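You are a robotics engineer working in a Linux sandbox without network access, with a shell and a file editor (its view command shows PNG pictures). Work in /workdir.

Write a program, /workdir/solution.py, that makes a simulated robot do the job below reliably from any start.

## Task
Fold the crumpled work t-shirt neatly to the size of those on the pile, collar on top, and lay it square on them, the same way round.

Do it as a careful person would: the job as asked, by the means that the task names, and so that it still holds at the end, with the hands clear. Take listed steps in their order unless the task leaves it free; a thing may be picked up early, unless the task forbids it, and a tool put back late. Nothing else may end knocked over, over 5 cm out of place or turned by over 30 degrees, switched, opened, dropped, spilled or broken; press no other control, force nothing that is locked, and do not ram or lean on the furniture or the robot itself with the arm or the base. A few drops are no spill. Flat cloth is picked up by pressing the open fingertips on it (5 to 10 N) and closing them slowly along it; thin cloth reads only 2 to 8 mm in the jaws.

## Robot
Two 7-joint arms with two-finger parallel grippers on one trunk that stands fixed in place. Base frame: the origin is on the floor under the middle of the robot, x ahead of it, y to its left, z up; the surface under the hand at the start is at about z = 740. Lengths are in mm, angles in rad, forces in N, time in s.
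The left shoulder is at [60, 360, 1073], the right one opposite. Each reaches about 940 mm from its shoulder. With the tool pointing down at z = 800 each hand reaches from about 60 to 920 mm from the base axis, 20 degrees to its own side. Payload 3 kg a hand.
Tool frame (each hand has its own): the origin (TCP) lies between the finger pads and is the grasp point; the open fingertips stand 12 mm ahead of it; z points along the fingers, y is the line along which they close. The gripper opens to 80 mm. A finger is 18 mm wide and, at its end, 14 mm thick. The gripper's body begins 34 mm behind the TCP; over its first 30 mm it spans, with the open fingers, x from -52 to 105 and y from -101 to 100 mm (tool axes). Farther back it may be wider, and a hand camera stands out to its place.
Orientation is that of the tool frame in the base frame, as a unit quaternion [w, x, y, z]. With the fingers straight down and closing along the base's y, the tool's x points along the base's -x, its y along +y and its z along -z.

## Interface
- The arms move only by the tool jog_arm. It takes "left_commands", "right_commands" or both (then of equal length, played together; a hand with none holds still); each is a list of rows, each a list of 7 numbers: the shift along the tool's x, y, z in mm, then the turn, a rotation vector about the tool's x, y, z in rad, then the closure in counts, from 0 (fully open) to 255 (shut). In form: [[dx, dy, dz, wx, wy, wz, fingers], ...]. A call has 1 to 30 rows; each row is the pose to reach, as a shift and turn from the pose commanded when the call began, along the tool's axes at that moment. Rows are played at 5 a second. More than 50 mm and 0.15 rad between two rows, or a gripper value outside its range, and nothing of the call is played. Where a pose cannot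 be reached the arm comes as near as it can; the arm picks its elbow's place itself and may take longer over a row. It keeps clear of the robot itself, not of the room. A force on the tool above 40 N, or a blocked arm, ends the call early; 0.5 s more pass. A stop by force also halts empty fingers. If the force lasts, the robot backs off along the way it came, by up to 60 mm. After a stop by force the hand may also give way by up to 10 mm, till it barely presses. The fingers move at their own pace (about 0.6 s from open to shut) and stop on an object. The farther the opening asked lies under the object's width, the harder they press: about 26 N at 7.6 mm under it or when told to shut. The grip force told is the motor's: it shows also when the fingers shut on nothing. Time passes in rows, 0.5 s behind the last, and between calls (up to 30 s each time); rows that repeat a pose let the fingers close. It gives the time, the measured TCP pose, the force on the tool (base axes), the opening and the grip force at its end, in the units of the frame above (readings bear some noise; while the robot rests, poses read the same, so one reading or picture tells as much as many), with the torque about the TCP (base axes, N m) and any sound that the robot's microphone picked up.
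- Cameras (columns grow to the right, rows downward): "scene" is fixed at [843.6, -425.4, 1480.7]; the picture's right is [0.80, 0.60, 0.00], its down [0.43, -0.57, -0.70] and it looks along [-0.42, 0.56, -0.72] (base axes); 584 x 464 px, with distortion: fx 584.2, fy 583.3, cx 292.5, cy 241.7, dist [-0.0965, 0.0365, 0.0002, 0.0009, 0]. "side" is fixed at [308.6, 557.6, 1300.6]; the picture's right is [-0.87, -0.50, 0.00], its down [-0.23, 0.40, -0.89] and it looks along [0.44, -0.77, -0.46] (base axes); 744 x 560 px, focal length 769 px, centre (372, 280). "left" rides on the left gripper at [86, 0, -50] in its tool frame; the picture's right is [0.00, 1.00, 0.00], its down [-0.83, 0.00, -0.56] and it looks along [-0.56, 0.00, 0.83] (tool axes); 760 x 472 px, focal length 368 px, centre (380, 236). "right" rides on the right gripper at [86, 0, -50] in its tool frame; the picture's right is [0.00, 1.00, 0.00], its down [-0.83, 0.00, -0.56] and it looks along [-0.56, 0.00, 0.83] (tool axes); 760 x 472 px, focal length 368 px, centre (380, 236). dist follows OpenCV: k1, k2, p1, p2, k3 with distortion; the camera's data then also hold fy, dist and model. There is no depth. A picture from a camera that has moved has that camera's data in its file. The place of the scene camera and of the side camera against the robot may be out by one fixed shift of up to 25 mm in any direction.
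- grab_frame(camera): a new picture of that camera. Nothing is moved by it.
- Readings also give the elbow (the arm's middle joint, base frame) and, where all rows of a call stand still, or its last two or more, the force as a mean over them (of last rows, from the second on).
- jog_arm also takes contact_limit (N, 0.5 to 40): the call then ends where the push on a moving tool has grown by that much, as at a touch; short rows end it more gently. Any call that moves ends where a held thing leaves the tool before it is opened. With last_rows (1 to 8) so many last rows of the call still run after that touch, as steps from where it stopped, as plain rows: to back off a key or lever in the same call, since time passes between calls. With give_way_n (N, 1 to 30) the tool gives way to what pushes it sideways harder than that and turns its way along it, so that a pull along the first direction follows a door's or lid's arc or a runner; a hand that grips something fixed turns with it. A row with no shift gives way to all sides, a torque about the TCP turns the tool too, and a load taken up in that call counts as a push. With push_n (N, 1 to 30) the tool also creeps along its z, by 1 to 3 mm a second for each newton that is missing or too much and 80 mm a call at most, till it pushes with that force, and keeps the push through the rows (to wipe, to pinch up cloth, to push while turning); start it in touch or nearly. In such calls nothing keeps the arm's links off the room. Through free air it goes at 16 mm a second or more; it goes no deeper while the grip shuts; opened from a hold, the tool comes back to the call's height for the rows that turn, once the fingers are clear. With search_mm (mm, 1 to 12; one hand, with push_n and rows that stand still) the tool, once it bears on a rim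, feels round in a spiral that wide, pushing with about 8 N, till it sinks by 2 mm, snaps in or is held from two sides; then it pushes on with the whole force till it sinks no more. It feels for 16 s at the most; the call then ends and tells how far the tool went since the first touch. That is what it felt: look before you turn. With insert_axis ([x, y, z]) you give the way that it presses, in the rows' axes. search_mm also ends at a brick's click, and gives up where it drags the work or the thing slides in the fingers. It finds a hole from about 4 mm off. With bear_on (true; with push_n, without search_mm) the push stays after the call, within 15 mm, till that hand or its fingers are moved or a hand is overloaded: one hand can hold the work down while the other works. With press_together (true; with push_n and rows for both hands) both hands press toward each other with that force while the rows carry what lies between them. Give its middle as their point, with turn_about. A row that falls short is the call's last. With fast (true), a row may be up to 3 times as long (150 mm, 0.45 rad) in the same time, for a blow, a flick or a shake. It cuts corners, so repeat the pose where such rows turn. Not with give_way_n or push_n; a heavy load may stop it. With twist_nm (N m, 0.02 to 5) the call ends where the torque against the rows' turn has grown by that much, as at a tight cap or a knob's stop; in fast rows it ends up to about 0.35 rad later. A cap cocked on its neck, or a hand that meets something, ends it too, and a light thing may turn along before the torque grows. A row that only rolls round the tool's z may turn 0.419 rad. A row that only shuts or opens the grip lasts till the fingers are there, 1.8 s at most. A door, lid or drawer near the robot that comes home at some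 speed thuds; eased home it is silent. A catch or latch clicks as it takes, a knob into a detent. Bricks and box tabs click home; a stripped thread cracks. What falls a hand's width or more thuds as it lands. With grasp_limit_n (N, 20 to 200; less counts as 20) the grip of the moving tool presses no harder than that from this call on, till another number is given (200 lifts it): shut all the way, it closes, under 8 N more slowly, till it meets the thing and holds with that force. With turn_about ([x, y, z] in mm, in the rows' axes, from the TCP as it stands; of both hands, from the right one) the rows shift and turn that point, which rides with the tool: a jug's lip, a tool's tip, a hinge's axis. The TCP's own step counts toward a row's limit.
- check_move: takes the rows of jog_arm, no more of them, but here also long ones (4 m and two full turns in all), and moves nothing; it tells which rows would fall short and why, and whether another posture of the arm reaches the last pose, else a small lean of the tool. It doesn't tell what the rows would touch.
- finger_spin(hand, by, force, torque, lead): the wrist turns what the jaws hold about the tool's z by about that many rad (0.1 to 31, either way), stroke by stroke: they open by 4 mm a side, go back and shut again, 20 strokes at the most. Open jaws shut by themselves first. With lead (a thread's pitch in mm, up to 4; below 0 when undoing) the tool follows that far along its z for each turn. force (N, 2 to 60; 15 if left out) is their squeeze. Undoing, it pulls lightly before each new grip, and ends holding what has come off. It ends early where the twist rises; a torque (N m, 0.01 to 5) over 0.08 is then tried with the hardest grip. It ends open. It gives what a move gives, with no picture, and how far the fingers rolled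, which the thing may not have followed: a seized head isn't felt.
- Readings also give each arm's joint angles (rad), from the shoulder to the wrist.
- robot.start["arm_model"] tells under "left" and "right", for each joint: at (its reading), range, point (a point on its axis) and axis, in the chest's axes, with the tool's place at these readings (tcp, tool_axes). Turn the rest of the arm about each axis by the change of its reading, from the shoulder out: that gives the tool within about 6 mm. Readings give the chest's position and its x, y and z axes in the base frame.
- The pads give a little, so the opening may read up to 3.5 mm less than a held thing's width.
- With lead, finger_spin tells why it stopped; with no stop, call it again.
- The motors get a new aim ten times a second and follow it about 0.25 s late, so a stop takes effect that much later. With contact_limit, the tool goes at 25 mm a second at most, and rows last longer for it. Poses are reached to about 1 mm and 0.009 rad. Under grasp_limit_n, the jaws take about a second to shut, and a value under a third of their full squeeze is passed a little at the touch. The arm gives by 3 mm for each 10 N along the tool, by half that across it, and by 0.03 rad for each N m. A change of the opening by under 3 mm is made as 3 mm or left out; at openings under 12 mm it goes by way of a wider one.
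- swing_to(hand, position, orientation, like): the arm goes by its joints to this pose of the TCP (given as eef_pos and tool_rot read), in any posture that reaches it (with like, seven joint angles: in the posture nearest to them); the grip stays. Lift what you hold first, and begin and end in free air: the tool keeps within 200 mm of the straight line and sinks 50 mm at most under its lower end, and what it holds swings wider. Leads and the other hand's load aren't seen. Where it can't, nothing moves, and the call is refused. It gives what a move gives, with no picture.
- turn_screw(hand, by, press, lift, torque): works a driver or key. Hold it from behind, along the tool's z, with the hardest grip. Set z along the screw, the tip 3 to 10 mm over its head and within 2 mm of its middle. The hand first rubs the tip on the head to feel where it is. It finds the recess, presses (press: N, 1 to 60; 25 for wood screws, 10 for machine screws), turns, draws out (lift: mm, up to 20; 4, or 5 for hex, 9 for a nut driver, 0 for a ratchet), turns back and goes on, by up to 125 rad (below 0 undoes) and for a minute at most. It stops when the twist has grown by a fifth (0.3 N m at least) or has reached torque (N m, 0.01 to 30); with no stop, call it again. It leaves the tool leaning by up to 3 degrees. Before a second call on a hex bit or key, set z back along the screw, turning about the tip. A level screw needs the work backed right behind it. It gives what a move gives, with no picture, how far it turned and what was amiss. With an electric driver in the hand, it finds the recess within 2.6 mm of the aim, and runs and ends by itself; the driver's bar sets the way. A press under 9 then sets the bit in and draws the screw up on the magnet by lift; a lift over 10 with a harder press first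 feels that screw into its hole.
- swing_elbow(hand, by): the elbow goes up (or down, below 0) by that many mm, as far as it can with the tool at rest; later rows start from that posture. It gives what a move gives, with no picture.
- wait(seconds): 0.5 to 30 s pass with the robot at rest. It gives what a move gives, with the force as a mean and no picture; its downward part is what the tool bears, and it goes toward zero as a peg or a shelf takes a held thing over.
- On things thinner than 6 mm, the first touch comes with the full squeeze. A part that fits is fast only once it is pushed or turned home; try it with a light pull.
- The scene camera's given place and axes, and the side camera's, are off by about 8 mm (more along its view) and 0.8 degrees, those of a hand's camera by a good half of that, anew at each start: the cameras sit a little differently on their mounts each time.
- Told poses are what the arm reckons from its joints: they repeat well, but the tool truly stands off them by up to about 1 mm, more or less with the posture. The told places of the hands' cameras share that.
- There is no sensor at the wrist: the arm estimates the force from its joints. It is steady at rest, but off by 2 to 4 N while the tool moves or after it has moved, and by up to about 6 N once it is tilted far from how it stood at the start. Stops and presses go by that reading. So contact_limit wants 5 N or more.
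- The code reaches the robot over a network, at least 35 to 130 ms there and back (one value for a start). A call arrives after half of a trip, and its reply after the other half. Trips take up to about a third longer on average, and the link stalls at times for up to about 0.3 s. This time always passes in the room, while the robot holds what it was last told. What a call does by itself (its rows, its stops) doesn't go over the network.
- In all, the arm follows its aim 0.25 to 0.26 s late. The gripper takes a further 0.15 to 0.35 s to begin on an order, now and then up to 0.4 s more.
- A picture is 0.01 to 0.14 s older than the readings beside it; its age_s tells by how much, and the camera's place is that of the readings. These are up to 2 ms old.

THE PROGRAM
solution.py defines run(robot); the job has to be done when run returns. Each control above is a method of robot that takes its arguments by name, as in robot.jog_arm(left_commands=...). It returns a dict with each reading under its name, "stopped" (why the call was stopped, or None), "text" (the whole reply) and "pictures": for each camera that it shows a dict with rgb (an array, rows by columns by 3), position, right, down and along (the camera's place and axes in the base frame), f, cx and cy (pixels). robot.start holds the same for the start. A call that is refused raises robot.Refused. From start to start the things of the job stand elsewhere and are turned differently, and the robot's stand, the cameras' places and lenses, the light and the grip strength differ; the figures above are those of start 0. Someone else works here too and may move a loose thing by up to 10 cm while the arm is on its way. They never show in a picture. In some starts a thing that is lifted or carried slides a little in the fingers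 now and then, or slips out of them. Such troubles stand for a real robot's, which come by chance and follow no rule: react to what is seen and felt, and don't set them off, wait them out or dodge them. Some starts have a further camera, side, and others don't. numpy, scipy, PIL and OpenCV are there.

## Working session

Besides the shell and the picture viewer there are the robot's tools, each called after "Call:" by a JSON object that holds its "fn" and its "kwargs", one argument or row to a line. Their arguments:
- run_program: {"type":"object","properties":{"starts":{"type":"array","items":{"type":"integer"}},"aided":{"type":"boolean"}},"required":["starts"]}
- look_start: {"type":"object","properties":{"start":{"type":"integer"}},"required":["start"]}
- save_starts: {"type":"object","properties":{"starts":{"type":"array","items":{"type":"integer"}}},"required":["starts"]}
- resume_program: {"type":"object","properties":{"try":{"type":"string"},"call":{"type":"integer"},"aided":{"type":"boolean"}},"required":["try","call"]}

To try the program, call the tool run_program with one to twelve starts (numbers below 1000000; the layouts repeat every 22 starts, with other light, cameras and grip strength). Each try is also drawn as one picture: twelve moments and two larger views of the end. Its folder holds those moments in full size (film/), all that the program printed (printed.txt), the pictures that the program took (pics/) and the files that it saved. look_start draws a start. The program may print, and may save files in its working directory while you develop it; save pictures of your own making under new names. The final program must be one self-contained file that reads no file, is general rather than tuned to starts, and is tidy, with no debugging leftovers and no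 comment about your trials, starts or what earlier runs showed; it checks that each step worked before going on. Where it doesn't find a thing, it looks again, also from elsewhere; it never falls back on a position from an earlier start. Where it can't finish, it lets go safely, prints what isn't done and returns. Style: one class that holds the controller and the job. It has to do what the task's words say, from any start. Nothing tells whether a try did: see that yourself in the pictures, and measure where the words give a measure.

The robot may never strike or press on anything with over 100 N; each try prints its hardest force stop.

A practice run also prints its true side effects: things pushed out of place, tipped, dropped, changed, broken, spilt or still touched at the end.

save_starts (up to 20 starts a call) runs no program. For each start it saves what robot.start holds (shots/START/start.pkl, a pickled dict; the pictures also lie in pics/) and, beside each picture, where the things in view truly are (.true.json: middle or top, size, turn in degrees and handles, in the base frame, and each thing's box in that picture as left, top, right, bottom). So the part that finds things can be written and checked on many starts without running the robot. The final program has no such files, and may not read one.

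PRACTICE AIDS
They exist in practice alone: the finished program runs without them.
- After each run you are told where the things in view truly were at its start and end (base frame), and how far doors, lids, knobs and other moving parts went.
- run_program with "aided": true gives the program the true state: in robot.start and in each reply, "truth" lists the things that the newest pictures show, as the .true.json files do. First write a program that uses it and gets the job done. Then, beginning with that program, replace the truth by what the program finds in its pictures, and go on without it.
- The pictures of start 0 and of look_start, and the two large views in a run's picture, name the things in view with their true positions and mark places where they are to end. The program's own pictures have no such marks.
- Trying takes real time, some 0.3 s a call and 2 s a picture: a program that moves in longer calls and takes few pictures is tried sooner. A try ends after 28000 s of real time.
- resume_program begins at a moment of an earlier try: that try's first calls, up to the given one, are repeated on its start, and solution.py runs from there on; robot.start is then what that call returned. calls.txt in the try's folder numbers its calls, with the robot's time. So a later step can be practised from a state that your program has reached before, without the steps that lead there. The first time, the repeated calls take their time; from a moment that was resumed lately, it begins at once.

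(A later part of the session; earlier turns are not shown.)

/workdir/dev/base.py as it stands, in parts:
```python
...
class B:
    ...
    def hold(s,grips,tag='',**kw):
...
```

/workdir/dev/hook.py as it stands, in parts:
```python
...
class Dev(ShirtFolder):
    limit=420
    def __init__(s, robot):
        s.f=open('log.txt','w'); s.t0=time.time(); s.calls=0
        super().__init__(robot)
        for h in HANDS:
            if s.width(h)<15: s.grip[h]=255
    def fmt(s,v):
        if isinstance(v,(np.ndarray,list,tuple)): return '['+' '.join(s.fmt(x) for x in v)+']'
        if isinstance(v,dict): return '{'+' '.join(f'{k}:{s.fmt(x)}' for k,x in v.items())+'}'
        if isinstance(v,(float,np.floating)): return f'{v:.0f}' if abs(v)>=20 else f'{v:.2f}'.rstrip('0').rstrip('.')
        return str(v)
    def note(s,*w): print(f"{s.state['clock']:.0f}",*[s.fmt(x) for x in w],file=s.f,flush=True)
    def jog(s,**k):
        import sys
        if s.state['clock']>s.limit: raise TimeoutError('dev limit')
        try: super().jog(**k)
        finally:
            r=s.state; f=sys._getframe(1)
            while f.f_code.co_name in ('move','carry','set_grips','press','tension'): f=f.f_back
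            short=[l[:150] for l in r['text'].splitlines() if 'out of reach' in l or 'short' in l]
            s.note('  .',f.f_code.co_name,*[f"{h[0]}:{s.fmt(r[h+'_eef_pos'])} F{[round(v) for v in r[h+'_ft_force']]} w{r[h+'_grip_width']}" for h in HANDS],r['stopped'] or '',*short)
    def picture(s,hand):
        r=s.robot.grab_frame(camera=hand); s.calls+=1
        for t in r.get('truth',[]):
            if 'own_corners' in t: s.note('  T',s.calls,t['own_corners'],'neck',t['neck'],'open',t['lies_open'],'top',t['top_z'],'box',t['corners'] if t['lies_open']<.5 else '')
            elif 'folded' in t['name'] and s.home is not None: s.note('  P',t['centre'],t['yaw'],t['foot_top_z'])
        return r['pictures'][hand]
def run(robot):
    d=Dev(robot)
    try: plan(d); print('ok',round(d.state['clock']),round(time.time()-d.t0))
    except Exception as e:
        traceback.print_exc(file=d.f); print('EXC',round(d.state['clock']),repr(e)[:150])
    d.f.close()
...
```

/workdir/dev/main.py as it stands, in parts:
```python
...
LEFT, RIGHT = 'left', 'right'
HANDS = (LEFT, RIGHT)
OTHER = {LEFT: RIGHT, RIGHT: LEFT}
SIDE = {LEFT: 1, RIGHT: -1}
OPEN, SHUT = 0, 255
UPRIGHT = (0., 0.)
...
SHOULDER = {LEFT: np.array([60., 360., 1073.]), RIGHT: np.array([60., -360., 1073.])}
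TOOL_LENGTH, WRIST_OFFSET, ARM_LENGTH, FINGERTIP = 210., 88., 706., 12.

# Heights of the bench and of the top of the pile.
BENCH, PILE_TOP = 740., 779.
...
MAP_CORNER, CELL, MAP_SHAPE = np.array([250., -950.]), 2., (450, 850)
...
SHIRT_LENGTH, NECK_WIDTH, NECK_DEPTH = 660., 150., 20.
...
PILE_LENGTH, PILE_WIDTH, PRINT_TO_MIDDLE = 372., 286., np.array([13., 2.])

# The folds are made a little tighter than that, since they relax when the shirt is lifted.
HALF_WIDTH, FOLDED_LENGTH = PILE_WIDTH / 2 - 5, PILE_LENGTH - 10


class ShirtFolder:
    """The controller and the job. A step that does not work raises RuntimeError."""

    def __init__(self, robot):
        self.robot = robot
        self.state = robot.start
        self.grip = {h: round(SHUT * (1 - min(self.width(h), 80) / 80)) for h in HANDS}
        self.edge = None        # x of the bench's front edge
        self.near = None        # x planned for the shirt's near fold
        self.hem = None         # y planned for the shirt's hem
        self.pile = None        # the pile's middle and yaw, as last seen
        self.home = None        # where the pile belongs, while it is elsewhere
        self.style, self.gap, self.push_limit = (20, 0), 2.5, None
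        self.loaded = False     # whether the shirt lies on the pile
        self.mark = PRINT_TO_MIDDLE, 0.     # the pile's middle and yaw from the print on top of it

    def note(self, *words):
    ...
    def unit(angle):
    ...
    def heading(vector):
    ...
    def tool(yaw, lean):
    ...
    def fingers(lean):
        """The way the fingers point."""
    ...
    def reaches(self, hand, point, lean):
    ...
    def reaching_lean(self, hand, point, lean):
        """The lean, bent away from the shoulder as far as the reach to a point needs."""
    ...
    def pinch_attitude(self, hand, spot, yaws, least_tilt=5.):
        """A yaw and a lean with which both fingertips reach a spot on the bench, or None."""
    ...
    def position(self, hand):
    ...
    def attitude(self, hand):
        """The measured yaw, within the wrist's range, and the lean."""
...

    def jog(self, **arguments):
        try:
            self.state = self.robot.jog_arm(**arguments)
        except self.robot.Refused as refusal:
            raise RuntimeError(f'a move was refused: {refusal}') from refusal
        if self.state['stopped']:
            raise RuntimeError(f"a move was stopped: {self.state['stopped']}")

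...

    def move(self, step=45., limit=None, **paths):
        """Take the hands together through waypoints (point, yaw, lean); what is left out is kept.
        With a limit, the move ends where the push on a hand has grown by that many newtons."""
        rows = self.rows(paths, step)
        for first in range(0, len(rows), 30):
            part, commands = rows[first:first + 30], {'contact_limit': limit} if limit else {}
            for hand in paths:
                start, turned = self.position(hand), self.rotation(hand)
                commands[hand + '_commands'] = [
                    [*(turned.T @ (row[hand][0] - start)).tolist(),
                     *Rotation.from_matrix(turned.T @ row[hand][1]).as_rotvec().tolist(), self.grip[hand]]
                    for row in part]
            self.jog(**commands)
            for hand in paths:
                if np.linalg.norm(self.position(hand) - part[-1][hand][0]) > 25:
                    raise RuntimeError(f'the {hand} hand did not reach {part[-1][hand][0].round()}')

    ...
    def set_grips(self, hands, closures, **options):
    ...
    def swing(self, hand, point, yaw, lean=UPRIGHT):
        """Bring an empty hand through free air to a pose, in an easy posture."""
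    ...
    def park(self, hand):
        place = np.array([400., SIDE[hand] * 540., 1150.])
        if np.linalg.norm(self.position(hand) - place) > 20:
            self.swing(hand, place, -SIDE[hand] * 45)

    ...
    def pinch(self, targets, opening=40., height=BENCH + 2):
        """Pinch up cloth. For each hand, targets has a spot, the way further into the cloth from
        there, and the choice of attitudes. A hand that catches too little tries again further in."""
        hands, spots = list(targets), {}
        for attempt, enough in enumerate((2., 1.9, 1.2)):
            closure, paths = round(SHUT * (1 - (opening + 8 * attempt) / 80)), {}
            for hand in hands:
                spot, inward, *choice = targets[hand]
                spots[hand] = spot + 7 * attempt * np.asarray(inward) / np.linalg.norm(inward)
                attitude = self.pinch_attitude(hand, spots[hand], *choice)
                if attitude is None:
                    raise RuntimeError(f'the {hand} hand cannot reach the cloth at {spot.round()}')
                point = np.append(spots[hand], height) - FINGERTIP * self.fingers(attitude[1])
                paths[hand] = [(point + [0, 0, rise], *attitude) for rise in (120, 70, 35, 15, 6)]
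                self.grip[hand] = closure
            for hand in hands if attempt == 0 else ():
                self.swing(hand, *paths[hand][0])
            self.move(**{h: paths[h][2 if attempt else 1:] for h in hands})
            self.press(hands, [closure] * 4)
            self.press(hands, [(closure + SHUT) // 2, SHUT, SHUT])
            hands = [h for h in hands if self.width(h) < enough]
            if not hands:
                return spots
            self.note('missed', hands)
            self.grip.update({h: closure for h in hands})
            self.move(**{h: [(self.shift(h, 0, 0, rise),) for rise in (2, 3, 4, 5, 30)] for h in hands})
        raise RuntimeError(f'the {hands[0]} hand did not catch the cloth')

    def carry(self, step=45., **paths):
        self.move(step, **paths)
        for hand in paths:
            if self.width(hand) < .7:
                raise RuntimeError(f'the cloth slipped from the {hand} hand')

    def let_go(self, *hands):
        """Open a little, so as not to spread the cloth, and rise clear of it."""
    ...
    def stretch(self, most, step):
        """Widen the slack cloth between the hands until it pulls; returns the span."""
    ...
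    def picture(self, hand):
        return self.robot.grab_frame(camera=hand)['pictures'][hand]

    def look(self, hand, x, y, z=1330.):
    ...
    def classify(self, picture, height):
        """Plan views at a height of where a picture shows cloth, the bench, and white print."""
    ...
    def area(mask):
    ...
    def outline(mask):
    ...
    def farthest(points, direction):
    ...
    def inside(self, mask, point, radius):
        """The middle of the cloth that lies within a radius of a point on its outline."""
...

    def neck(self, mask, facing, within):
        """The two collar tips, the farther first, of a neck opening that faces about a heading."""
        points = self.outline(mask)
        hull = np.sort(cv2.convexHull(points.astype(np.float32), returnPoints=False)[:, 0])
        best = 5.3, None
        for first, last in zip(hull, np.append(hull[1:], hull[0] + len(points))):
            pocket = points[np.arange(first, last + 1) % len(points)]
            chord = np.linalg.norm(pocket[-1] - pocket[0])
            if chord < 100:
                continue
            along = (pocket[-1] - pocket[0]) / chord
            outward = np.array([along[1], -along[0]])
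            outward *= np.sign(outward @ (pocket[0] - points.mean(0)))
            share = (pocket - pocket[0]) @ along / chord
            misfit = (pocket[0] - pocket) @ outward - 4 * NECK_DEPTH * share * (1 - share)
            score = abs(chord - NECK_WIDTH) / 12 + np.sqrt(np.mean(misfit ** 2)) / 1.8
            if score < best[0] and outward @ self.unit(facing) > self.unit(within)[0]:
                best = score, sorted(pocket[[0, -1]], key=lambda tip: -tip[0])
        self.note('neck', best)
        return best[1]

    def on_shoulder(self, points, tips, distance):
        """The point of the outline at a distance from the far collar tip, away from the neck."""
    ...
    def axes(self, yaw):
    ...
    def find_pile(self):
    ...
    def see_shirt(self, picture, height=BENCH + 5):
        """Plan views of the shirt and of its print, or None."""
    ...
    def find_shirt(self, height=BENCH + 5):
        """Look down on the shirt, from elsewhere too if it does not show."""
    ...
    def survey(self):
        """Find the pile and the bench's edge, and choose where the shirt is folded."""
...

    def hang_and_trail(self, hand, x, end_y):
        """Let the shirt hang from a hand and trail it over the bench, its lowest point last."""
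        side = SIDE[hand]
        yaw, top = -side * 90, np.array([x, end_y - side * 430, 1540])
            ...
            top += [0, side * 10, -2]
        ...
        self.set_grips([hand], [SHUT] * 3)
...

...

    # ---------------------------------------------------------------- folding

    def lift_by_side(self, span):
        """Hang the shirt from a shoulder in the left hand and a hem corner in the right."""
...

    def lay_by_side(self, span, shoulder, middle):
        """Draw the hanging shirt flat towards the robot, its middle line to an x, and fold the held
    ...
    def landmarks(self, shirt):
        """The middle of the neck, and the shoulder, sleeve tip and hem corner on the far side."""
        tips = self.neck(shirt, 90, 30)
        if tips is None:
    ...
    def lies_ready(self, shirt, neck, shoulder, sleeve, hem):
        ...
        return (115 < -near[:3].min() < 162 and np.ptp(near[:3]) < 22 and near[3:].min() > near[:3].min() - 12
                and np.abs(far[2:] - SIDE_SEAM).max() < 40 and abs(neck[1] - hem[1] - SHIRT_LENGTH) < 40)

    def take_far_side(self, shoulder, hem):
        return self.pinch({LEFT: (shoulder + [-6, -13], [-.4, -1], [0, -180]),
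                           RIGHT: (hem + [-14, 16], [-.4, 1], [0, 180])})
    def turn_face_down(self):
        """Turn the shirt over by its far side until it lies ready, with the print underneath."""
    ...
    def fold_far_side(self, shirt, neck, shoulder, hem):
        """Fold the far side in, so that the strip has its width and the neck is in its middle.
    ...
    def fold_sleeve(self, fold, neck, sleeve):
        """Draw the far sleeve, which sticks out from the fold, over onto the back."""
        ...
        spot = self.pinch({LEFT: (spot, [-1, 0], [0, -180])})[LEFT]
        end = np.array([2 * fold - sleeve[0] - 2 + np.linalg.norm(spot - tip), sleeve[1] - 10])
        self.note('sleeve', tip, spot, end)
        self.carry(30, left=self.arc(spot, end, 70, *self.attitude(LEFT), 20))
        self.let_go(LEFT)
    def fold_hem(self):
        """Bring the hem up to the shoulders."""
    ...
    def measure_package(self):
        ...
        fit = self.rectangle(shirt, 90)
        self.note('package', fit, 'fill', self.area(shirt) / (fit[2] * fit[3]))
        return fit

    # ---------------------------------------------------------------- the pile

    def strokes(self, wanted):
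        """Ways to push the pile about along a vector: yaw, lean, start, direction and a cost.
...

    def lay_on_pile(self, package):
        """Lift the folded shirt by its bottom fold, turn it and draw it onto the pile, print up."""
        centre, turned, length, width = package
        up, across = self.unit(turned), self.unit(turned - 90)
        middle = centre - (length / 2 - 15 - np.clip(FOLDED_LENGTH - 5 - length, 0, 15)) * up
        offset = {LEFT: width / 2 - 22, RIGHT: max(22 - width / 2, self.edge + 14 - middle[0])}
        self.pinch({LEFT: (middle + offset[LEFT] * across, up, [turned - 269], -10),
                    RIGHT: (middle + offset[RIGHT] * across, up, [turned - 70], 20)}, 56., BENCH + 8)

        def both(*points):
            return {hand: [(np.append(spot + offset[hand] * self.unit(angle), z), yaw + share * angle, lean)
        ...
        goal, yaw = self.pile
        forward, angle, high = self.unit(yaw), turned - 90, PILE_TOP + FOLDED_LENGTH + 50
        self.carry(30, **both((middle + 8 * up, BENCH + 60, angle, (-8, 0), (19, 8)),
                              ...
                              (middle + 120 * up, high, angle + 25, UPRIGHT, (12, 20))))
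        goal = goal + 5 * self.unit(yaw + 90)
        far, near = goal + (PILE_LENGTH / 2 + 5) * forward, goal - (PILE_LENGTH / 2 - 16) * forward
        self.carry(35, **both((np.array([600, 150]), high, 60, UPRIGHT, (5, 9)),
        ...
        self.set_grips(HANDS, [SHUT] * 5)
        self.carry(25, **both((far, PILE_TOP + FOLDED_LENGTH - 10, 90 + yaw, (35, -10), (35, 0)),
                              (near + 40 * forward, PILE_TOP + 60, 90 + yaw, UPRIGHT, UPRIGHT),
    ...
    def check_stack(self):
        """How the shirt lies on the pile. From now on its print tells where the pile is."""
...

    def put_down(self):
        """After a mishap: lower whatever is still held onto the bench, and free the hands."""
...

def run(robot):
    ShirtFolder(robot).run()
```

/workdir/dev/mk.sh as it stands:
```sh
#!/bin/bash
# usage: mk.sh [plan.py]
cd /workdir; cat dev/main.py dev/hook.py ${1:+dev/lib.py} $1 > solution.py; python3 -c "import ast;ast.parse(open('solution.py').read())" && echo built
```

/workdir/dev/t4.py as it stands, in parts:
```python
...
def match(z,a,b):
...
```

View /workdir/tmp/v.png

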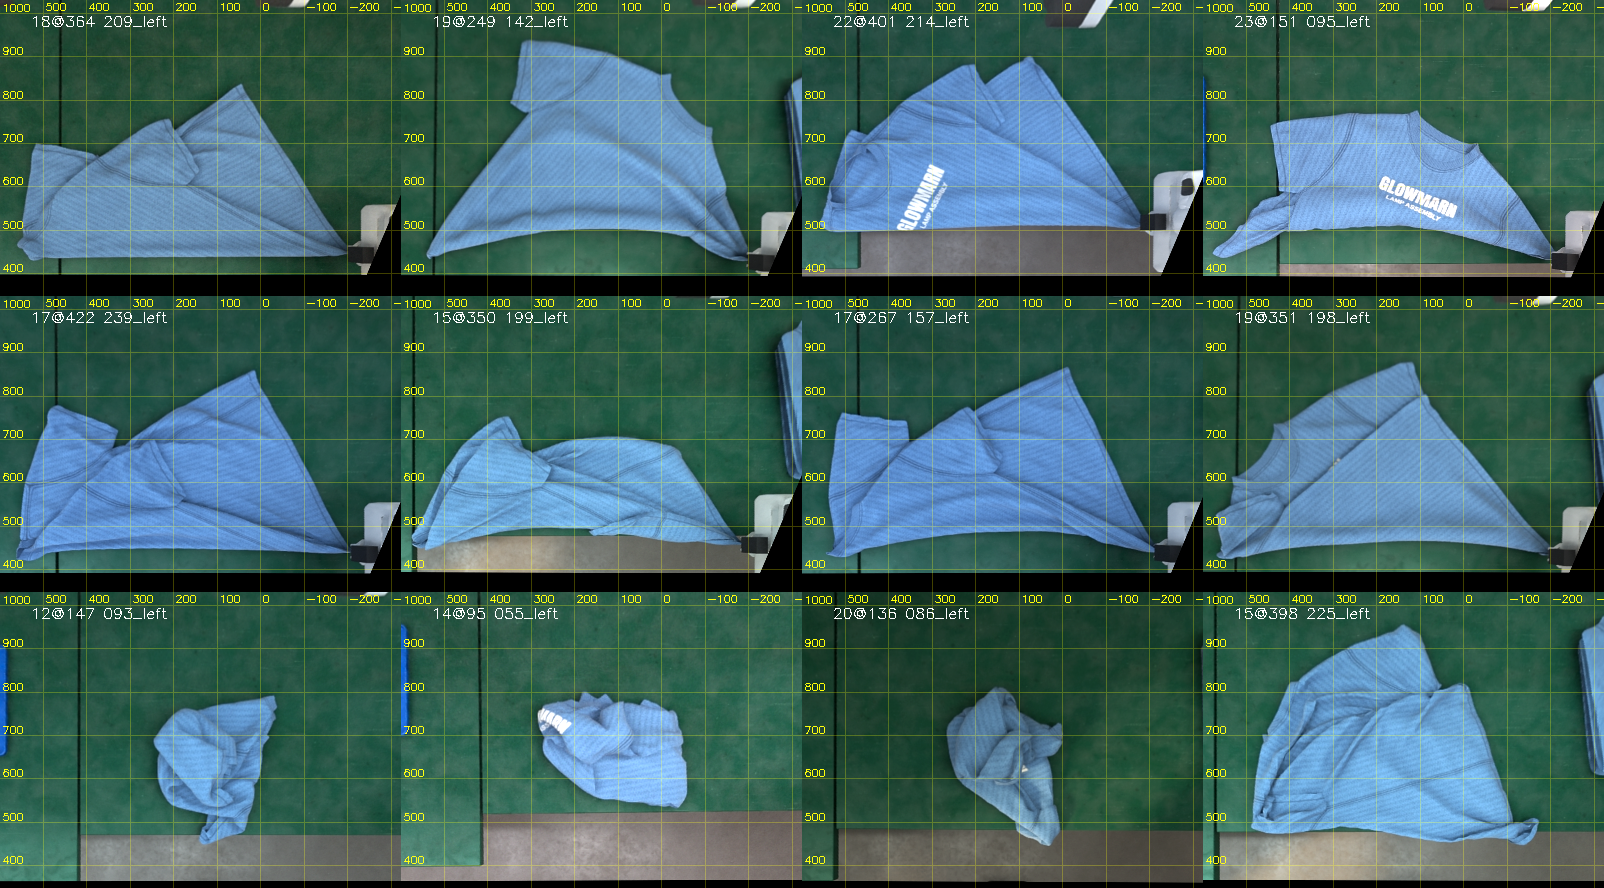

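```bash
cd /workdir; cat > tmp/b.py <<'E'
import re,glob,numpy as np
for d in sorted(glob.glob('runs/04[45]_start*')):
    L=open(d+'/log.txt').read().splitlines(); T=None; out=[]
    for l in L:
        m=re.match(r'\d+   T \d+ \[\[(.*?)\] \[(.*?)\] \[(.*?)\] \[(.*?)\]\] neck \[(.*?)\]',l)
        if m: T=np.array([[float(v) for v in g.split()] for g in m.groups()])
        m=re.match(r'\d+ marks \[(.*?)\] \S+ \[(.*?)\] \[(.*?)\] \[(.*?)\]',l)
        if m and T is not None:
            M=np.array([[float(v) for v in g.split()] for g in m.groups()])
            hem=T[np.argmax(T[:2,0]),:2]; sl=T[2+np.argmax(T[2:4,0]),:2]
            out.append(f'hem {(M[3]-hem).astype(int)} neck {(M[0]-T[4,:2]).astype(int)}')
    if out: print(d[5:],' | '.join(out))
E
python3 tmp/b.py; cat dev/ortho.py | head -40
```

```text
045_start12 hem [ -6 -10] neck [ 3 17] | hem [11 -3] neck [-1 21]
045_start15 hem [-1  1] neck [ 3 18] | hem [33 -1] neck [-7 25]
045_start16 hem [16 -3] neck [-5 35] | hem [39  2] neck [ 7 31] | hem [51 -1] neck [-2 31]
045_start17 hem [108  -1] neck [-102   39]
045_start18 hem [10 -3] neck [11  5] | hem [25 -2] neck [ 4 14]
045_start19 hem [ -14 -407] neck [ 3 27]
045_start20 hem [ 8 -9] neck [12 15] | hem [ 24 -11] neck [ 7 27] | hem [44 -5] neck [14 27]
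045_start21 hem [1 0] neck [-2 22] | hem [ 32 -12] neck [ 6 20] | hem [40  8] neck [-1 17]
045_start22 hem [ 6 -8] neck [ 5 19] | hem [31 11] neck [-4 23] | hem [43 -6] neck [ 4 17] | hem [52 11] neck [-7 17]
045_start23 hem [7 4] neck [-1 23] | hem [7 3] neck [-4 27] | hem [8 2] neck [-3 29]
import cv2,numpy as np,json,pickle
X0,X1,Y0,Y1=200,1350,-900,900
def load(png):
    c=json.load(open(png[:-4]+'.json')); c={k:(np.array(v) if isinstance(v,list) else v) for k,v in c.items()}
    c['rgb']=cv2.imread(png)[:,:,::-1]; return c
def project(c,P):
    d=P-c['position']; z=d@c['along']; x=d@c['right']/z; y=d@c['down']/z
    ok=z>10
    if 'dist' in c:
        k1,k2,p1,p2,k3=c['dist']; r=x*x+y*y; s=1+k1*r+k2*r*r+k3*r**3
        ok&=r<1
        x,y=x*s+2*p1*x*y+p2*(r+2*x*x),y*s+p1*(r+2*y*y)+2*p2*x*y
    return np.where(ok,c['f']*x+c['cx'],-99),np.where(ok,c.get('fy',c['f'])*y+c['cy'],-99)
def ortho(c,z=742,res=2,box=(X0,X1,Y0,Y1)):
    xs=np.arange(box[1],box[0],-res); ys=np.arange(box[3],box[2],-res)
    P=np.stack(list(np.meshgrid(xs,ys,indexing='ij'))+[np.full((len(xs),len(ys)),z)],-1).astype(float)
    u,v=project(c,P)
    return cv2.remap(np.ascontiguousarray(c['rgb']),(u-.5).astype('f4'),(v-.5).astype('f4'),cv2.INTER_LINEAR)
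def grid(im,res=2,box=(X0,X1,Y0,Y1),step=100):
    im=im.copy(); o=im.copy()
    for x in range(int(np.ceil(box[0]/step))*step,int(box[1]),step):
        r=int((box[1]-x)/res); cv2.line(o,(0,r),(im.shape[1],r),(255,255,0),1); cv2.putText(im,str(x),(2,r-2),0,.35,(255,255,0))
    for y in range(int(np.ceil(box[2]/step))*step,int(box[3]),step):
        r=int((box[3]-y)/res); cv2.line(o,(r,0),(r,im.shape[0]),(255,255,0),1); cv2.putText(im,str(y),(r+2,10),0,.35,(255,255,0))
    return cv2.addWeighted(im,.8,o,.2,0)
```

```bash
cd /workdir; python3 - <<'E'
import re
s=open('dev/main.py').read()
def rep(a,b,n=1):
    global s
    assert s.count(a)==n,(s.count(a),a)
    s=s.replace(a,b)
def between(a,b,new):
    global s
    i=s.index(a); j=s.index(b,i); s=s[:i]+new+s[j:]

rep('''TOOL_LENGTH, WRIST_OFFSET, ARM_LENGTH, FINGERTIP = 210., 88., 706., 12.
''','''TOOL_LENGTH, WRIST_OFFSET, ARM_LENGTH, FINGERTIP = 210., 88., 706., 12.
CAMERA = np.array([86., 0., -50.])
''')
between("# The folds are made a little","class ShirtFolder",'''# The folds are made a little tighter than that, since they relax when the shirt is lifted.
HALF_WIDTH, FOLDED_LENGTH = PILE_WIDTH / 2 - 8, PILE_LENGTH - 27

# No fresh attempt is begun after this many seconds.
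PATIENCE = 1500.


''')
rep("        self.style, self.gap, self.push_limit = (20, 0), 2.5, None\n","")
rep("        self.edge = None ","        self.bias = {h: np.zeros(2) for h in HANDS}     # how far out each camera sees the bench\n        self.edge = None ")
rep('''    def jog(self, **arguments):''','''    def holds(self, hand):
        return self.grip[hand] == SHUT and self.width(hand) > 1.3

    def jog(self, **arguments):''')
rep('''    def move(self, step=45., limit=None, **paths):
        """Take the hands together through waypoints (point, yaw, lean); what is left out is kept.
        With a limit, the move ends where the push on a hand has grown by that many newtons."""''',
'''    def move(self, step=45., options=(), **paths):
        """Take the hands together through waypoints (point, yaw, lean); what is left out is kept."""''')
rep("{'contact_limit': limit} if limit else {}","dict(options)")
rep("        if np.linalg.norm(self.position(hand) - place) > 20:","        if np.linalg.norm(self.position(hand) - place) > 20 and not self.holds(hand):")
rep("enumerate((2., 1.9, 1.2))","enumerate((2., 1.9, 1.6))")
rep("            if self.width(hand) < .7:","            if not self.holds(hand):")
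rep('''        return self.robot.grab_frame(camera=hand)['pictures'][hand]
''','''        picture = self.robot.grab_frame(camera=hand)['pictures'][hand]
        error = np.append(self.bias[hand] @ self.axes(self.attitude(hand)[0]), 0)
        return {**picture, 'position': picture['position'] - error}

    def calibrate(self, hand, spot, height):
        """Look straight down on a garment twice from one place, with the hand turned half round
        in between. The camera's error turns with the hand, and so moves the garment."""
        self.park(OTHER[hand])
        column, views = int((spot[1] - MAP_CORNER[1]) / CELL), []
        for yaw in (SIDE[hand] * 90, -SIDE[hand] * 90):
            lean = -28 * self.unit(yaw)
            self.swing(hand, [min(spot[0], 600), spot[1], 1320] - self.tool(yaw, lean) @ CAMERA, yaw, lean)
            views.append(self.classify(self.picture(hand), height)[0][:, column - 100:column + 100].astype(np.float32))
        misfit = cv2.matchTemplate(views[0], views[1][16:-16, 16:-16], cv2.TM_SQDIFF)
        shift = CELL * (np.array(np.unravel_index(misfit.argmin(), misfit.shape)) - 16)
        if misfit.min() < .1 * views[1].sum() and np.abs(shift).max() < 16 * CELL:
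            self.bias[hand] = self.axes(SIDE[hand] * 90) @ shift / 2
        self.note('bias', hand, self.bias[hand], misfit.min() / views[1].sum())
''')

between("    def hang_and_trail(","    # ---------------------------------------------------------------- folding",'''    def take_heap(self, end):
        """Take the shirt in the left hand: at its collar's end if that shows, else at the given
        end, which is 1 for the left and -1 for the right."""
        shirt, _ = self.find_shirt(BENCH + 12)
        points = self.outline(shirt)
        tips = self.neck(shirt, 0, 180, 3.5)
        if tips is not None:
            end = -1 if np.mean(tips, 0)[1] < points[:, 1].mean() - 50 else 1
        points = points[(points[:, 0] > self.edge + 15) & (np.linalg.norm(points - SHOULDER[LEFT][:2], axis=1) < 830)]
        tip = self.farthest(points, [0, end])
        spot = self.inside(shirt, tip, 50)
        self.note('heap', end, spot)
        self.pinch({LEFT: (spot, spot - tip, [-90, -180, -45])}, 50., BENCH + 6)

    def hang_and_trail(self, hand, x, end_y, height):
        """Let the shirt hang from a hand and trail it over the bench, its lowest point last."""
        side, start = SIDE[hand], self.position(hand)
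        yaw, top = -side * 90, np.array([x, end_y - side * 430, 1540])
        while not self.reaches(hand, top, self.reaching_lean(hand, top, (60, -side * 25))):
            top += [0, side * 10, -2]
        self.carry(**{hand: [([*start[:2], max(start[2], BENCH + 220)], yaw),
                             ([x, (start[1] + top[1]) / 2, 1300], yaw, (40, 0)), (top, yaw, (60, -side * 25))]})
        self.set_grips([hand], [SHUT] * 3)
        self.carry(35, **{hand: [([x, end_y - side * 130, height + 90], yaw, (45, 0)),
                                 ([x, end_y, height], yaw, (30, 0))]})

    def find_tail(self, hand, x, held_y):
        """The tip of the shirt that trails on the bench towards this hand's side, and a spot just
        inside it. None if the shirt does not come down to the bench."""
        side = SIDE[hand]
        for distance in (375, 495):
            self.swing(hand, [x - 20, held_y + side * distance, 1020], -side * 90, (0, side * 20))
            seen = self.see_shirt(self.picture(hand))
            if seen is None:
                return None
            tip = self.farthest(self.outline(seen[0]), [0, side])
            self.note('tail', hand, tip)
            if side * (tip[1] - held_y) < distance + 170:
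                return (tip, self.inside(seen[0], tip, 27)) if side * (tip[1] - held_y) > 90 else None
        return None

    def take_lowest(self, hand):
        """Take the lowest point of the shirt as it hangs from the other hand."""
        holder, x = OTHER[hand], max(580., self.edge + 90)
        y = 400. if holder == LEFT else self.hem - 40
        for height in (1250., 1040.):
            self.park(hand)
            self.hang_and_trail(holder, x, y, height)
            tail = self.find_tail(hand, x, y)
            if tail is not None:
                tip, spot = tail
                return self.pinch({hand: (spot, spot - tip, -SIDE[hand] * np.array([90, 65, 40]))}, 36.)
        raise RuntimeError('the lowest point of the shirt was not found')

    def lay_diagonal(self):
        """Stretch the shirt between the hands and lay it out; the right hand keeps its corner."""
        self.carry(left=[(self.shift(LEFT, 0, 0, 150),), ([640, self.hem + 610, 1280], -90, (30, 0))],
                   right=[(self.shift(RIGHT, 0, 0, 150 * (self.position(RIGHT)[2] < 900)),),
                          ([640, self.hem, 1280], 90, (30, 0))])
        y = {RIGHT: self.hem, LEFT: self.hem + self.stretch(730, 30)}
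        near = float(np.clip(self.edge - 20, 440, 510))
        for step, *points in ((45, (900, 1270, 60)), (35, (910, 1200, 55), (near + 70, 830, 0), (near, 775, 0))):
            self.carry(step, **{h: [([x, y[h], z], None, (tilt, 0)) for x, z, tilt in points] for h in HANDS})
        self.let_go(LEFT)

    def lay_open(self):
        """Lay the shirt out by a hem corner in the right hand and the opposite sleeve in the left.
        Returns its plan view and its collar tips."""
        for again in (True, False):
            self.lay_diagonal()
            self.swing(LEFT, [560, self.hem + 480, 1280], 0, (-10, 0))
            shirt, _ = self.see_shirt(self.picture(LEFT)) or self.find_shirt()
            tips = self.neck(shirt, 50, 40, 6.)
            if tips is not None and abs(np.linalg.norm(tips[0] - self.position(RIGHT)[:2]) - SHIRT_LENGTH - 22) < 38:
                return shirt, tips
            if self.neck(shirt, -40, 50, 3.5) is not None:
                self.let_go(RIGHT)
                raise RuntimeError('the shirt lies with its collar to the right')
            if again:
                tip = self.farthest(self.outline(shirt), [1, 1.3])
                spot = self.inside(shirt, tip, 32)
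                self.note('sleeve again', tip)
                self.pinch({LEFT: (spot, spot - tip, [-90, -180])})
        raise RuntimeError('the collar does not show on the spread shirt')

    def take_side(self, shirt, tips):
        """Take the shoulder on the side of the held hem corner, and lay the shirt out by both."""
        points = self.outline(shirt)
        for distance in (100, 70, 40):
            point = self.on_shoulder(points, tips, distance)
            spot = self.inside(shirt, point, 52)
            if self.pinch_attitude(LEFT, spot, [0]):
                break
        self.note('shoulder', distance, spot)
        self.pinch({LEFT: (spot, spot - point, [0, -180])}, 50.)
        self.lift_by_side(550)
        self.lay_by_side(self.stretch(625, 20), 68 + .9 * distance, min(self.near + HALF_WIDTH, 600))

    def spread(self, end):
        """From a heap, or from whichever hand still holds the shirt, to the shirt lying flat."""
        if not self.holds(RIGHT):
            if not self.holds(LEFT):
                self.take_heap(end)
                self.carry(left=[(self.shift(LEFT, 0, 0, 60),)])
                self.survey()
            self.take_lowest(RIGHT)
            self.carry(right=[(self.shift(RIGHT, 0, 0, 120),)])
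        self.set_grips([LEFT], [OPEN] * 3)
        self.take_lowest(LEFT)
        self.take_side(*self.lay_open())

''')
rep('''    def neck(self, mask, facing, within):
        """The two collar tips, the farther first, of a neck opening that faces about a heading."""''',
'''    def neck(self, mask, facing, within, worst):
        """The two collar tips, the farther first, of a neck opening that faces about a heading.
        None if no hollow of the outline fits better than the worst score."""''')
rep("best = 5.3, None","best = worst, None")
rep("self.neck(shirt, 90, 30)","self.neck(shirt, 90, 30, 5.3)")
rep("shoulder + [-6, -13]","shoulder + [-6, -15]")
rep("abs(neck[1] - hem[1] - SHIRT_LENGTH) < 40)","abs(neck[1] - hem[1] - SHIRT_LENGTH - 15) < 45)")
rep("2 * fold - sleeve[0] - 2 + np.linalg.norm(spot - tip)","2 * fold - sleeve[0] + 18 + np.linalg.norm(spot - tip)")
rep("*self.attitude(LEFT), 20))","*self.attitude(LEFT), -10))")

between("    def strokes(","    def lay_on_pile(",'''    def beside_pile(self, turn, tilt):
        """Where the fingertips touch the middle of the side that is pushed to move the pile along
        its heading plus a turn, and their lean, with which they bear on the lowest shirt."""
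        depth = (PILE_WIDTH if turn else PILE_LENGTH) / 2 + 9
        lean = tilt * self.unit(self.home[1] + turn)
        tip = np.append(self.pile[0] - depth * self.unit(self.pile[1] + turn), BENCH + 6 + tilt / 10)
        return tip - FINGERTIP * self.fingers(lean), lean

    def shove(self, turn, length):
        """Push the pile by one side, with the open fingertips of the right hand."""
        angle = self.home[1] - 2 + turn
        normal, yaw = np.append(self.unit(angle), 0), angle - 2 * turn
        side, lean = self.beside_pile(turn, 14 if self.loaded else 3)
        path = [side + along * normal for along in np.linspace(-24 - abs(self.pile[1] - self.home[1]), length, 9)]
        for point in path:
            while not self.reaches(RIGHT, point, lean):
                point[:2] -= 2 * self.unit(self.home[1])
        self.note('shove', turn, length, path[0], path[-1])
        self.park(LEFT)
        self.swing(RIGHT, path[0] + [0, 0, 120], yaw, lean)
        self.grip[RIGHT] = 10
        self.move(right=[(path[0] + [0, 0, rise], yaw, lean) for rise in (80, 45, 15, 0)])
        for _ in range(3):
            ahead = [(point, yaw, lean) for point in path if (point - self.position(RIGHT)) @ normal > 4]
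            try:
                if ahead:
                    self.move(12, right=ahead)
                break
            except RuntimeError:
                self.note('jam')
        self.pile = self.pile[0] + max((self.position(RIGHT) - side) @ normal, 0) * normal[:2], self.pile[1]
        self.move(right=[(self.position(RIGHT) - 15 * normal + [0, 0, rise],) for rise in (8, 130)])

    def draw_pile(self, goal):
        """Hold the pile between both hands, as near to its middle as they reach, and slide it."""
        forward = np.append(self.unit(self.pile[1]), 0)
        sides = {h: self.beside_pile(-SIDE[h] * 90, 3) for h in HANDS}
        back = next((back for back in range(30, 150, 10)
                     if all(self.reaches(h, side - (back - 15) * forward, lean) for h, (side, lean) in sides.items())), 150)
        outward, paths = {h: np.append(self.unit(self.pile[1] + SIDE[h] * 90), 0) for h in HANDS}, {}
        for hand, (side, lean) in sides.items():
            paths[hand] = [(side - back * forward + 14 * outward[hand] + [0, 0, rise],
                            self.pile[1] - SIDE[hand] * 90, lean) for rise in (120, 80, 45, 15, 0)]
            self.swing(hand, *paths[hand][0])
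            self.grip[hand] = 10
        self.move(**{h: paths[h][1:] for h in HANDS})
        squeeze = {'push_n': 12, 'press_together': True}
        self.note('draw', goal, back)
        try:
            self.set_grips(HANDS, [10] * 8, **squeeze)
            self.move(12, squeeze, **{h: [(self.shift(h, *(goal - self.pile[0]), 0),)] for h in HANDS})
        except RuntimeError:
            self.note('jam')
        self.move(**{h: [(self.position(h) + 14 * outward[h] + [0, 0, rise],) for rise in (3, 130)] for h in HANDS})

    def fetch_pile(self, package):
        """Slide the pile to where both hands reach it, clear of the folded shirt."""
        self.find_pile()
        self.home = self.home or self.pile
        for _ in range(6):
            centre, yaw = self.pile
            clear = package[0][1] - (package[2] + PILE_WIDTH + PILE_LENGTH * abs(self.unit(yaw)[1])) / 2 - 60
            y = min(-130., clear)
            corner = [PILE_LENGTH / 2 + 5, PILE_WIDTH / 2 - 5] @ self.axes(yaw) - SHOULDER[LEFT][:2]
            x = min(np.sqrt(895 ** 2 - (corner[1] + y) ** 2) - corner[0], 700.)
            if centre[1] < y - 20:
                self.shove(90, (y - centre[1]) / self.unit(yaw)[0])
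            elif centre[0] > x + 12:
                self.draw_pile(np.array([x - 8, y]))
            else:
                return
            self.find_pile()
        raise RuntimeError('the pile did not slide within reach of both hands')

    def return_pile(self):
        """Slide the pile back to where it belongs."""
        for _ in range(6):
            ahead, left = self.axes(self.home[1] - 2) @ (self.home[0] - self.pile[0])
            if abs(left) > 14:
                self.shove(np.sign(left) * 90, abs(left))
            elif ahead > 14:
                self.shove(0, ahead)
            else:
                break
            self.find_pile()
        self.note('returned', self.pile, self.home)
        if np.linalg.norm(self.home[0] - self.pile[0]) > 40:
            raise RuntimeError('the pile did not slide back to its place')
        self.home = None

''')
between("    def lay_on_pile(","        def both(",'''    def lay_on_pile(self, package):
        """Lift the folded shirt by its bottom fold, turn it and draw it onto the pile, print up."""
        centre, turned, length, width = package
        up, across, inset = self.unit(turned), self.unit(turned - 90), 20
        middle = centre - (length / 2 - inset) * up
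        offset = {LEFT: width / 2 - 22, RIGHT: max(22 - width / 2, self.edge + 14 - middle[0])}
        self.pinch({LEFT: (middle + offset[LEFT] * across, up, [turned - 269], -10),
                    RIGHT: (middle + offset[RIGHT] * across, up, [turned - 70], 20)}, 56., BENCH + 8)

''')
rep("PILE_TOP + FOLDED_LENGTH + 50","PILE_TOP + FOLDED_LENGTH + 65")
rep("PILE_TOP + FOLDED_LENGTH - 10, 90","PILE_TOP + FOLDED_LENGTH + 5, 90")
rep("goal = goal + 5 * self.unit(yaw + 90)","goal = goal + 16 * self.unit(yaw + 90)")
rep("goal - (PILE_LENGTH / 2 - 16) * forward","goal - (PILE_LENGTH / 2 - inset - 3) * forward")

between("    def put_down(","def run(robot)",'''    def report(self, trouble):
        print(f"{self.state['clock']:.0f} s: {trouble}")

    def free_hands(self, keep=None):
        """After a mishap: open the hands and lift them clear, but for one that keeps its hold."""
        for hand in HANDS:
            if hand != keep:
                try:
                    self.set_grips([hand], [OPEN] * 3)
                    if self.position(hand)[2] < 900:
                        self.move(**{hand: [(self.shift(hand, 0, 0, 130),)]})
                    self.park(hand)
                except RuntimeError as trouble:
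                    self.report(trouble)

    def put_down(self):
        """Trail whatever is still held onto the free part of the bench, and free the hands."""
        hand = next((h for h in HANDS if self.holds(h) and self.position(h)[2] > 830), None)
        self.free_hands(hand)
        if hand is not None:
            x, y = max(580., self.edge + 130), 120. if self.home is not None else self.hem + 120
            try:
                self.move(**{hand: [([x, min(y + 300, 420 if hand == LEFT else 180), 1300], -SIDE[hand] * 90, (30, 0)),
                                    ([x, y, 820], None, UPRIGHT)]})
            except RuntimeError as trouble:
                self.report(trouble)
            self.free_hands()

    def prepare(self):
        """Look the bench over, and learn the errors of the hand cameras."""
        self.survey()
        self.calibrate(RIGHT, self.pile[0], PILE_TOP)
        tip = self.farthest(self.outline(self.find_shirt(BENCH + 12)[0]), [0, 1])
        self.calibrate(LEFT, tip - [0, 60], BENCH + 12)

    def open_out(self):
        """Spread the shirt and turn it face down, going on from whatever hold a mishap leaves."""
        for tries in itertools.count(1):
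            try:
                if not tries > 1 or any(map(self.holds, HANDS)) or not self.lies_flat():
                    self.spread(-1 if tries % 4 == 0 else 1)
                return self.turn_face_down()
            except RuntimeError as trouble:
                if self.state['clock'] > PATIENCE:
                    raise
                self.report(trouble)
            if tries % 3:
                self.free_hands(next((h for h in (RIGHT, LEFT) if self.holds(h)), None))
            else:
                self.put_down()

    def lies_flat(self):
        try:
            return bool(self.landmarks(self.find_shirt()[0]))
        except RuntimeError:
            return False

    def fold_and_stack(self):
        shirt, neck, shoulder, sleeve, hem = self.open_out()
        self.fold_sleeve(self.fold_far_side(shirt, neck, shoulder, hem), neck, sleeve)
        self.fold_hem()
        package = self.measure_package()
        self.fetch_pile(package)
        self.lay_on_pile(self.measure_package())
        self.check_stack()

    def run(self):
        stacked = False
        try:
            self.prepare()
            while not stacked and self.state['clock'] < PATIENCE:
                try:
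                    self.fold_and_stack()
                    stacked = True
                except RuntimeError as trouble:
                    self.report(trouble)
                    self.put_down()
                if self.home is not None:
                    self.return_pile()
        except RuntimeError as trouble:
            self.report(trouble)
        self.free_hands()
        if not stacked:
            print('Not done: the shirt does not lie neatly folded on the pile.')
        if self.home is not None:
            print('Not done: the pile is not back in its place.')


''')
rep('''        self.note('package', fit, 'fill', self.area(shirt) / (fit[2] * fit[3]))
''','''        self.note('package', fit, 'fill', self.area(shirt) / (fit[2] * fit[3]))
        if abs(fit[2] - FOLDED_LENGTH) > 45 or abs(fit[3] - 2 * HALF_WIDTH - 10) > 40 or self.area(shirt) < .8 * fit[2] * fit[3]:
            raise RuntimeError('the folded shirt has not the size and shape of those on the pile')
''')
open('dev/main.py','w').write(s)

h=open('dev/hook.py').read()
i=h.index("    def picture(s,hand):"); j=h.index("def run(robot)")
h=h[:i]+'''    def report(s,t): s.note('TROUBLE',str(t)[:140])
class Tap:
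    def __init__(s,robot): s.r=robot; s.d=None
    def __getattr__(s,n): return getattr(s.r,n)
    def grab_frame(s,camera):
        r=s.r.grab_frame(camera=camera); d=s.d; d.calls+=1
        for t in r.get('truth',[]):
            if 'own_corners' in t: d.note('  T',d.calls,t['own_corners'],'neck',t['neck'],'open',t['lies_open'],'top',t['top_z'],'box',t['corners'] if t['lies_open']<.5 else '')
            elif 'folded' in t['name'] and d.home is not None: d.note('  P',t['centre'],t['yaw'],t['foot_top_z'])
        return r
'''+h[j:].replace("d=Dev(robot)","tap=Tap(robot); d=tap.d=Dev(tap)")
h=h.replace("limit=420","limit=760")
open('dev/hook.py','w').write(h)
E
cat > dev/p6.py <<'E'
def plan(d):
    d.prepare(); d.find_pile()
    d.take_heap(1)
    d.carry(left=[(d.shift(LEFT,0,0,200),),([600,250,1400],-90,(40,0)),([600,480,1200],-90,(20,0)),([560,480,900],-90,(0,0))])
    d.free_hands()
    see=d.see_print
    def sp(p):
        l=d.loaded; d.loaded=False; r=see(p); d.loaded=l; return r
    d.see_print=sp
    d.fetch_pile((np.array([577,298.]),90,345,286))
    d.loaded=True
    d.return_pile(); d.free_hands()
E
dev/mk.sh dev/p6.py
```

```text
built
```

Call:
{"fn": "run_program", "kwargs": {
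  "starts": [0,6,14,7,8,19,15,10],
  "aided": true
}}

```text
start 0: the program ran to its end; ended at 196 s after 98 calls; force stops 9, the hardest at 40 N; side effects: none; picture: runs/064_start0/film.png
truly, at the start (base frame, mm): blue work t-shirt middle [704.0, 23.0, 752.0], its own corners (two of the hem, then the upper outer ends) [[614.0, -223.0, 741.0], [780.0, -123.0, 742.0], [794.0, 165.0, 744.0], [648.0, -180.0, 741.0]], the middle of its top edge [828.0, 139.0, 742.0], 33% lying open; folded work t-shirt middle [790.0, -491.0, 769.0], turned -93.0 degrees
truly, at the end (base frame, mm): blue work t-shirt middle [571.0, 439.0, 788.0], its own corners (two of the hem, then the upper outer ends) [[559.0, 242.0, 746.0], [653.0, 368.0, 743.0], [566.0, 411.0, 806.0], [605.0, 408.0, 741.0]], the middle of its top edge [581.0, 494.0, 822.0], 13% lying open
ok 196 330

start 6: the program ran to its end; ended at 173 s after 86 calls; force stops 6, the hardest at 40 N; side effects: work tee on the floor; picture: runs/064_start6/film.png
truly, at the start (base frame, mm): blue work t-shirt middle [764.0, 100.0, 752.0], its own corners (two of the hem, then the upper outer ends) [[731.0, -160.0, 741.0], [871.0, -25.0, 742.0], [820.0, 258.0, 744.0], [756.0, -111.0, 741.0]], the middle of its top edge [858.0, 241.0, 742.0], 33% lying open; folded work t-shirt middle [816.0, -445.0, 769.0], turned -89.0 degrees; folded work t-shirt middle [822.0, -453.0, 749.0], turned -91.0 degrees
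truly, at the end (base frame, mm): blue work t-shirt middle [536.0, 448.0, 17.0], its own corners (two of the hem, then the upper outer ends) [[715.0, 202.0, 3.0], [465.0, 359.0, 53.0], [397.0, 432.0, 27.0], [739.0, 395.0, 24.0]], the middle of its top edge [450.0, 440.0, 9.0], 32% lying open
ok 173 319

start 14: the program ran to its end; ended at 177 s after 91 calls; force stops 12, the hardest at 40 N; side effects: none; picture: runs/064_start14/film.png
truly, at the start (base frame, mm): blue work t-shirt middle [688.0, -14.0, 752.0], its own corners (two of the hem, then the upper outer ends) [[669.0, -276.0, 741.0], [802.0, -133.0, 742.0], [735.0, 147.0, 744.0], [691.0, -225.0, 741.0]], the middle of its top edge [775.0, 132.0, 742.0], 33% lying open; folded work t-shirt middle [821.0, -526.0, 769.0], turned -92.0 degrees
truly, at the end (base frame, mm): blue work t-shirt middle [566.0, 432.0, 788.0], its own corners (two of the hem, then the upper outer ends) [[567.0, 244.0, 742.0], [654.0, 388.0, 742.0], [576.0, 428.0, 816.0], [561.0, 419.0, 741.0]], the middle of its top edge [608.0, 431.0, 798.0], 15% lying open
ok 177 313

start 7: the program ran to its end; ended at 103 s after 49 calls; force stops 1, the hardest at 40 N; side effects: none; picture: runs/064_start7/film.png
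truly, at the start (base frame, mm): blue work t-shirt middle [627.0, 26.0, 752.0], its own corners (two of the hem, then the upper outer ends) [[494.0, -199.0, 741.0], [676.0, -131.0, 742.0], [742.0, 149.0, 744.0], [536.0, -163.0, 741.0]], the middle of its top edge [771.0, 118.0, 742.0], 33% lying open; folded work t-shirt middle [610.0, -510.0, 769.0], turned -95.0 degrees; folded work t-shirt middle [615.0, -525.0, 749.0], turned -97.0 degrees
truly, at the end (base frame, mm): blue work t-shirt middle [562.0, 445.0, 787.0], its own corners (two of the hem, then the upper outer ends) [[573.0, 256.0, 742.0], [623.0, 365.0, 760.0], [551.0, 429.0, 808.0], [629.0, 425.0, 741.0]], the middle of its top edge [566.0, 438.0, 804.0], 14% lying open; folded work t-shirt middle [610.0, -505.0, 769.0], turned -95.0 degrees
ok 103 287

start 8: the program ran to its end; ended at 192 s after 99 calls; force stops 15, the hardest at 40 N; side effects: none; picture: runs/064_start8/film.png
truly, at the start (base frame, mm): blue work t-shirt middle [716.0, 44.0, 752.0], its own corners (two of the hem, then the upper outer ends) [[660.0, -212.0, 741.0], [812.0, -90.0, 742.0], [786.0, 197.0, 744.0], [689.0, -165.0, 741.0]], the middle of its top edge [823.0, 176.0, 742.0], 33% lying open; folded work t-shirt middle [759.0, -448.0, 769.0], turned -100.0 degrees; folded work t-shirt middle [762.0, -457.0, 749.0], turned -102.0 degrees
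truly, at the end (base frame, mm): blue work t-shirt middle [563.0, 435.0, 788.0], its own corners (two of the hem, then the upper outer ends) [[538.0, 223.0, 742.0], [648.0, 380.0, 742.0], [552.0, 430.0, 814.0], [554.0, 421.0, 741.0]], the middle of its top edge [625.0, 508.0, 794.0], 15% lying open
ok 192 358

start 19: the program ran to its end; ended at 105 s after 48 calls; force stops 0; side effects: none; picture: runs/064_start19/film.png
truly, at the start (base frame, mm): blue work t-shirt middle [644.0, 86.0, 752.0], its own corners (two of the hem, then the upper outer ends) [[632.0, -175.0, 741.0], [761.0, -30.0, 742.0], [688.0, 249.0, 744.0], [652.0, -124.0, 741.0]], the middle of its top edge [728.0, 234.0, 742.0], 33% lying open; folded work t-shirt middle [715.0, -432.0, 769.0], turned -81.0 degrees; folded work t-shirt middle [720.0, -430.0, 749.0], turned -83.0 degrees
truly, at the end (base frame, mm): blue work t-shirt middle [570.0, 444.0, 784.0], its own corners (two of the hem, then the upper outer ends) [[547.0, 229.0, 742.0], [652.0, 359.0, 745.0], [597.0, 442.0, 792.0], [535.0, 402.0, 741.0]], the middle of its top edge [617.0, 504.0, 776.0], 16% lying open
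ok 104 280

start 15: the program ran to its end; ended at 169 s after 82 calls; force stops 6, the hardest at 40 N; side effects: none; picture: runs/064_start15/film.png
truly, at the start (base frame, mm): blue work t-shirt middle [655.0, 116.0, 752.0], its own corners (two of the hem, then the upper outer ends) [[566.0, -131.0, 741.0], [732.0, -29.0, 742.0], [744.0, 258.0, 744.0], [601.0, -88.0, 741.0]], the middle of its top edge [778.0, 233.0, 742.0], 33% lying open; folded work t-shirt middle [800.0, -410.0, 769.0], turned -82.0 degrees; folded work t-shirt middle [805.0, -410.0, 749.0], turned -85.0 degrees
truly, at the end (base frame, mm): blue work t-shirt middle [570.0, 427.0, 782.0], its own corners (two of the hem, then the upper outer ends) [[607.0, 186.0, 742.0], [675.0, 376.0, 742.0], [570.0, 435.0, 797.0], [616.0, 423.0, 741.0]], the middle of its top edge [575.0, 537.0, 790.0], 17% lying open
ok 168 306

start 10: the program ran to its end; ended at 199 s after 100 calls; force stops 12, the hardest at 40 N; side effects: none; picture: runs/064_start10/film.png
truly, at the start (base frame, mm): blue work t-shirt middle [702.0, -96.0, 752.0], its own corners (two of the hem, then the upper outer ends) [[687.0, -358.0, 741.0], [818.0, -214.0, 742.0], [748.0, 66.0, 744.0], [708.0, -307.0, 741.0]], the middle of its top edge [788.0, 51.0, 742.0], 33% lying open
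truly, at the end (base frame, mm): blue work t-shirt middle [569.0, 437.0, 792.0], its own corners (two of the hem, then the upper outer ends) [[568.0, 229.0, 744.0], [660.0, 400.0, 741.0], [563.0, 424.0, 818.0], [567.0, 420.0, 741.0]], the middle of its top edge [611.0, 470.0, 808.0], 15% lying open
ok 199 325
```

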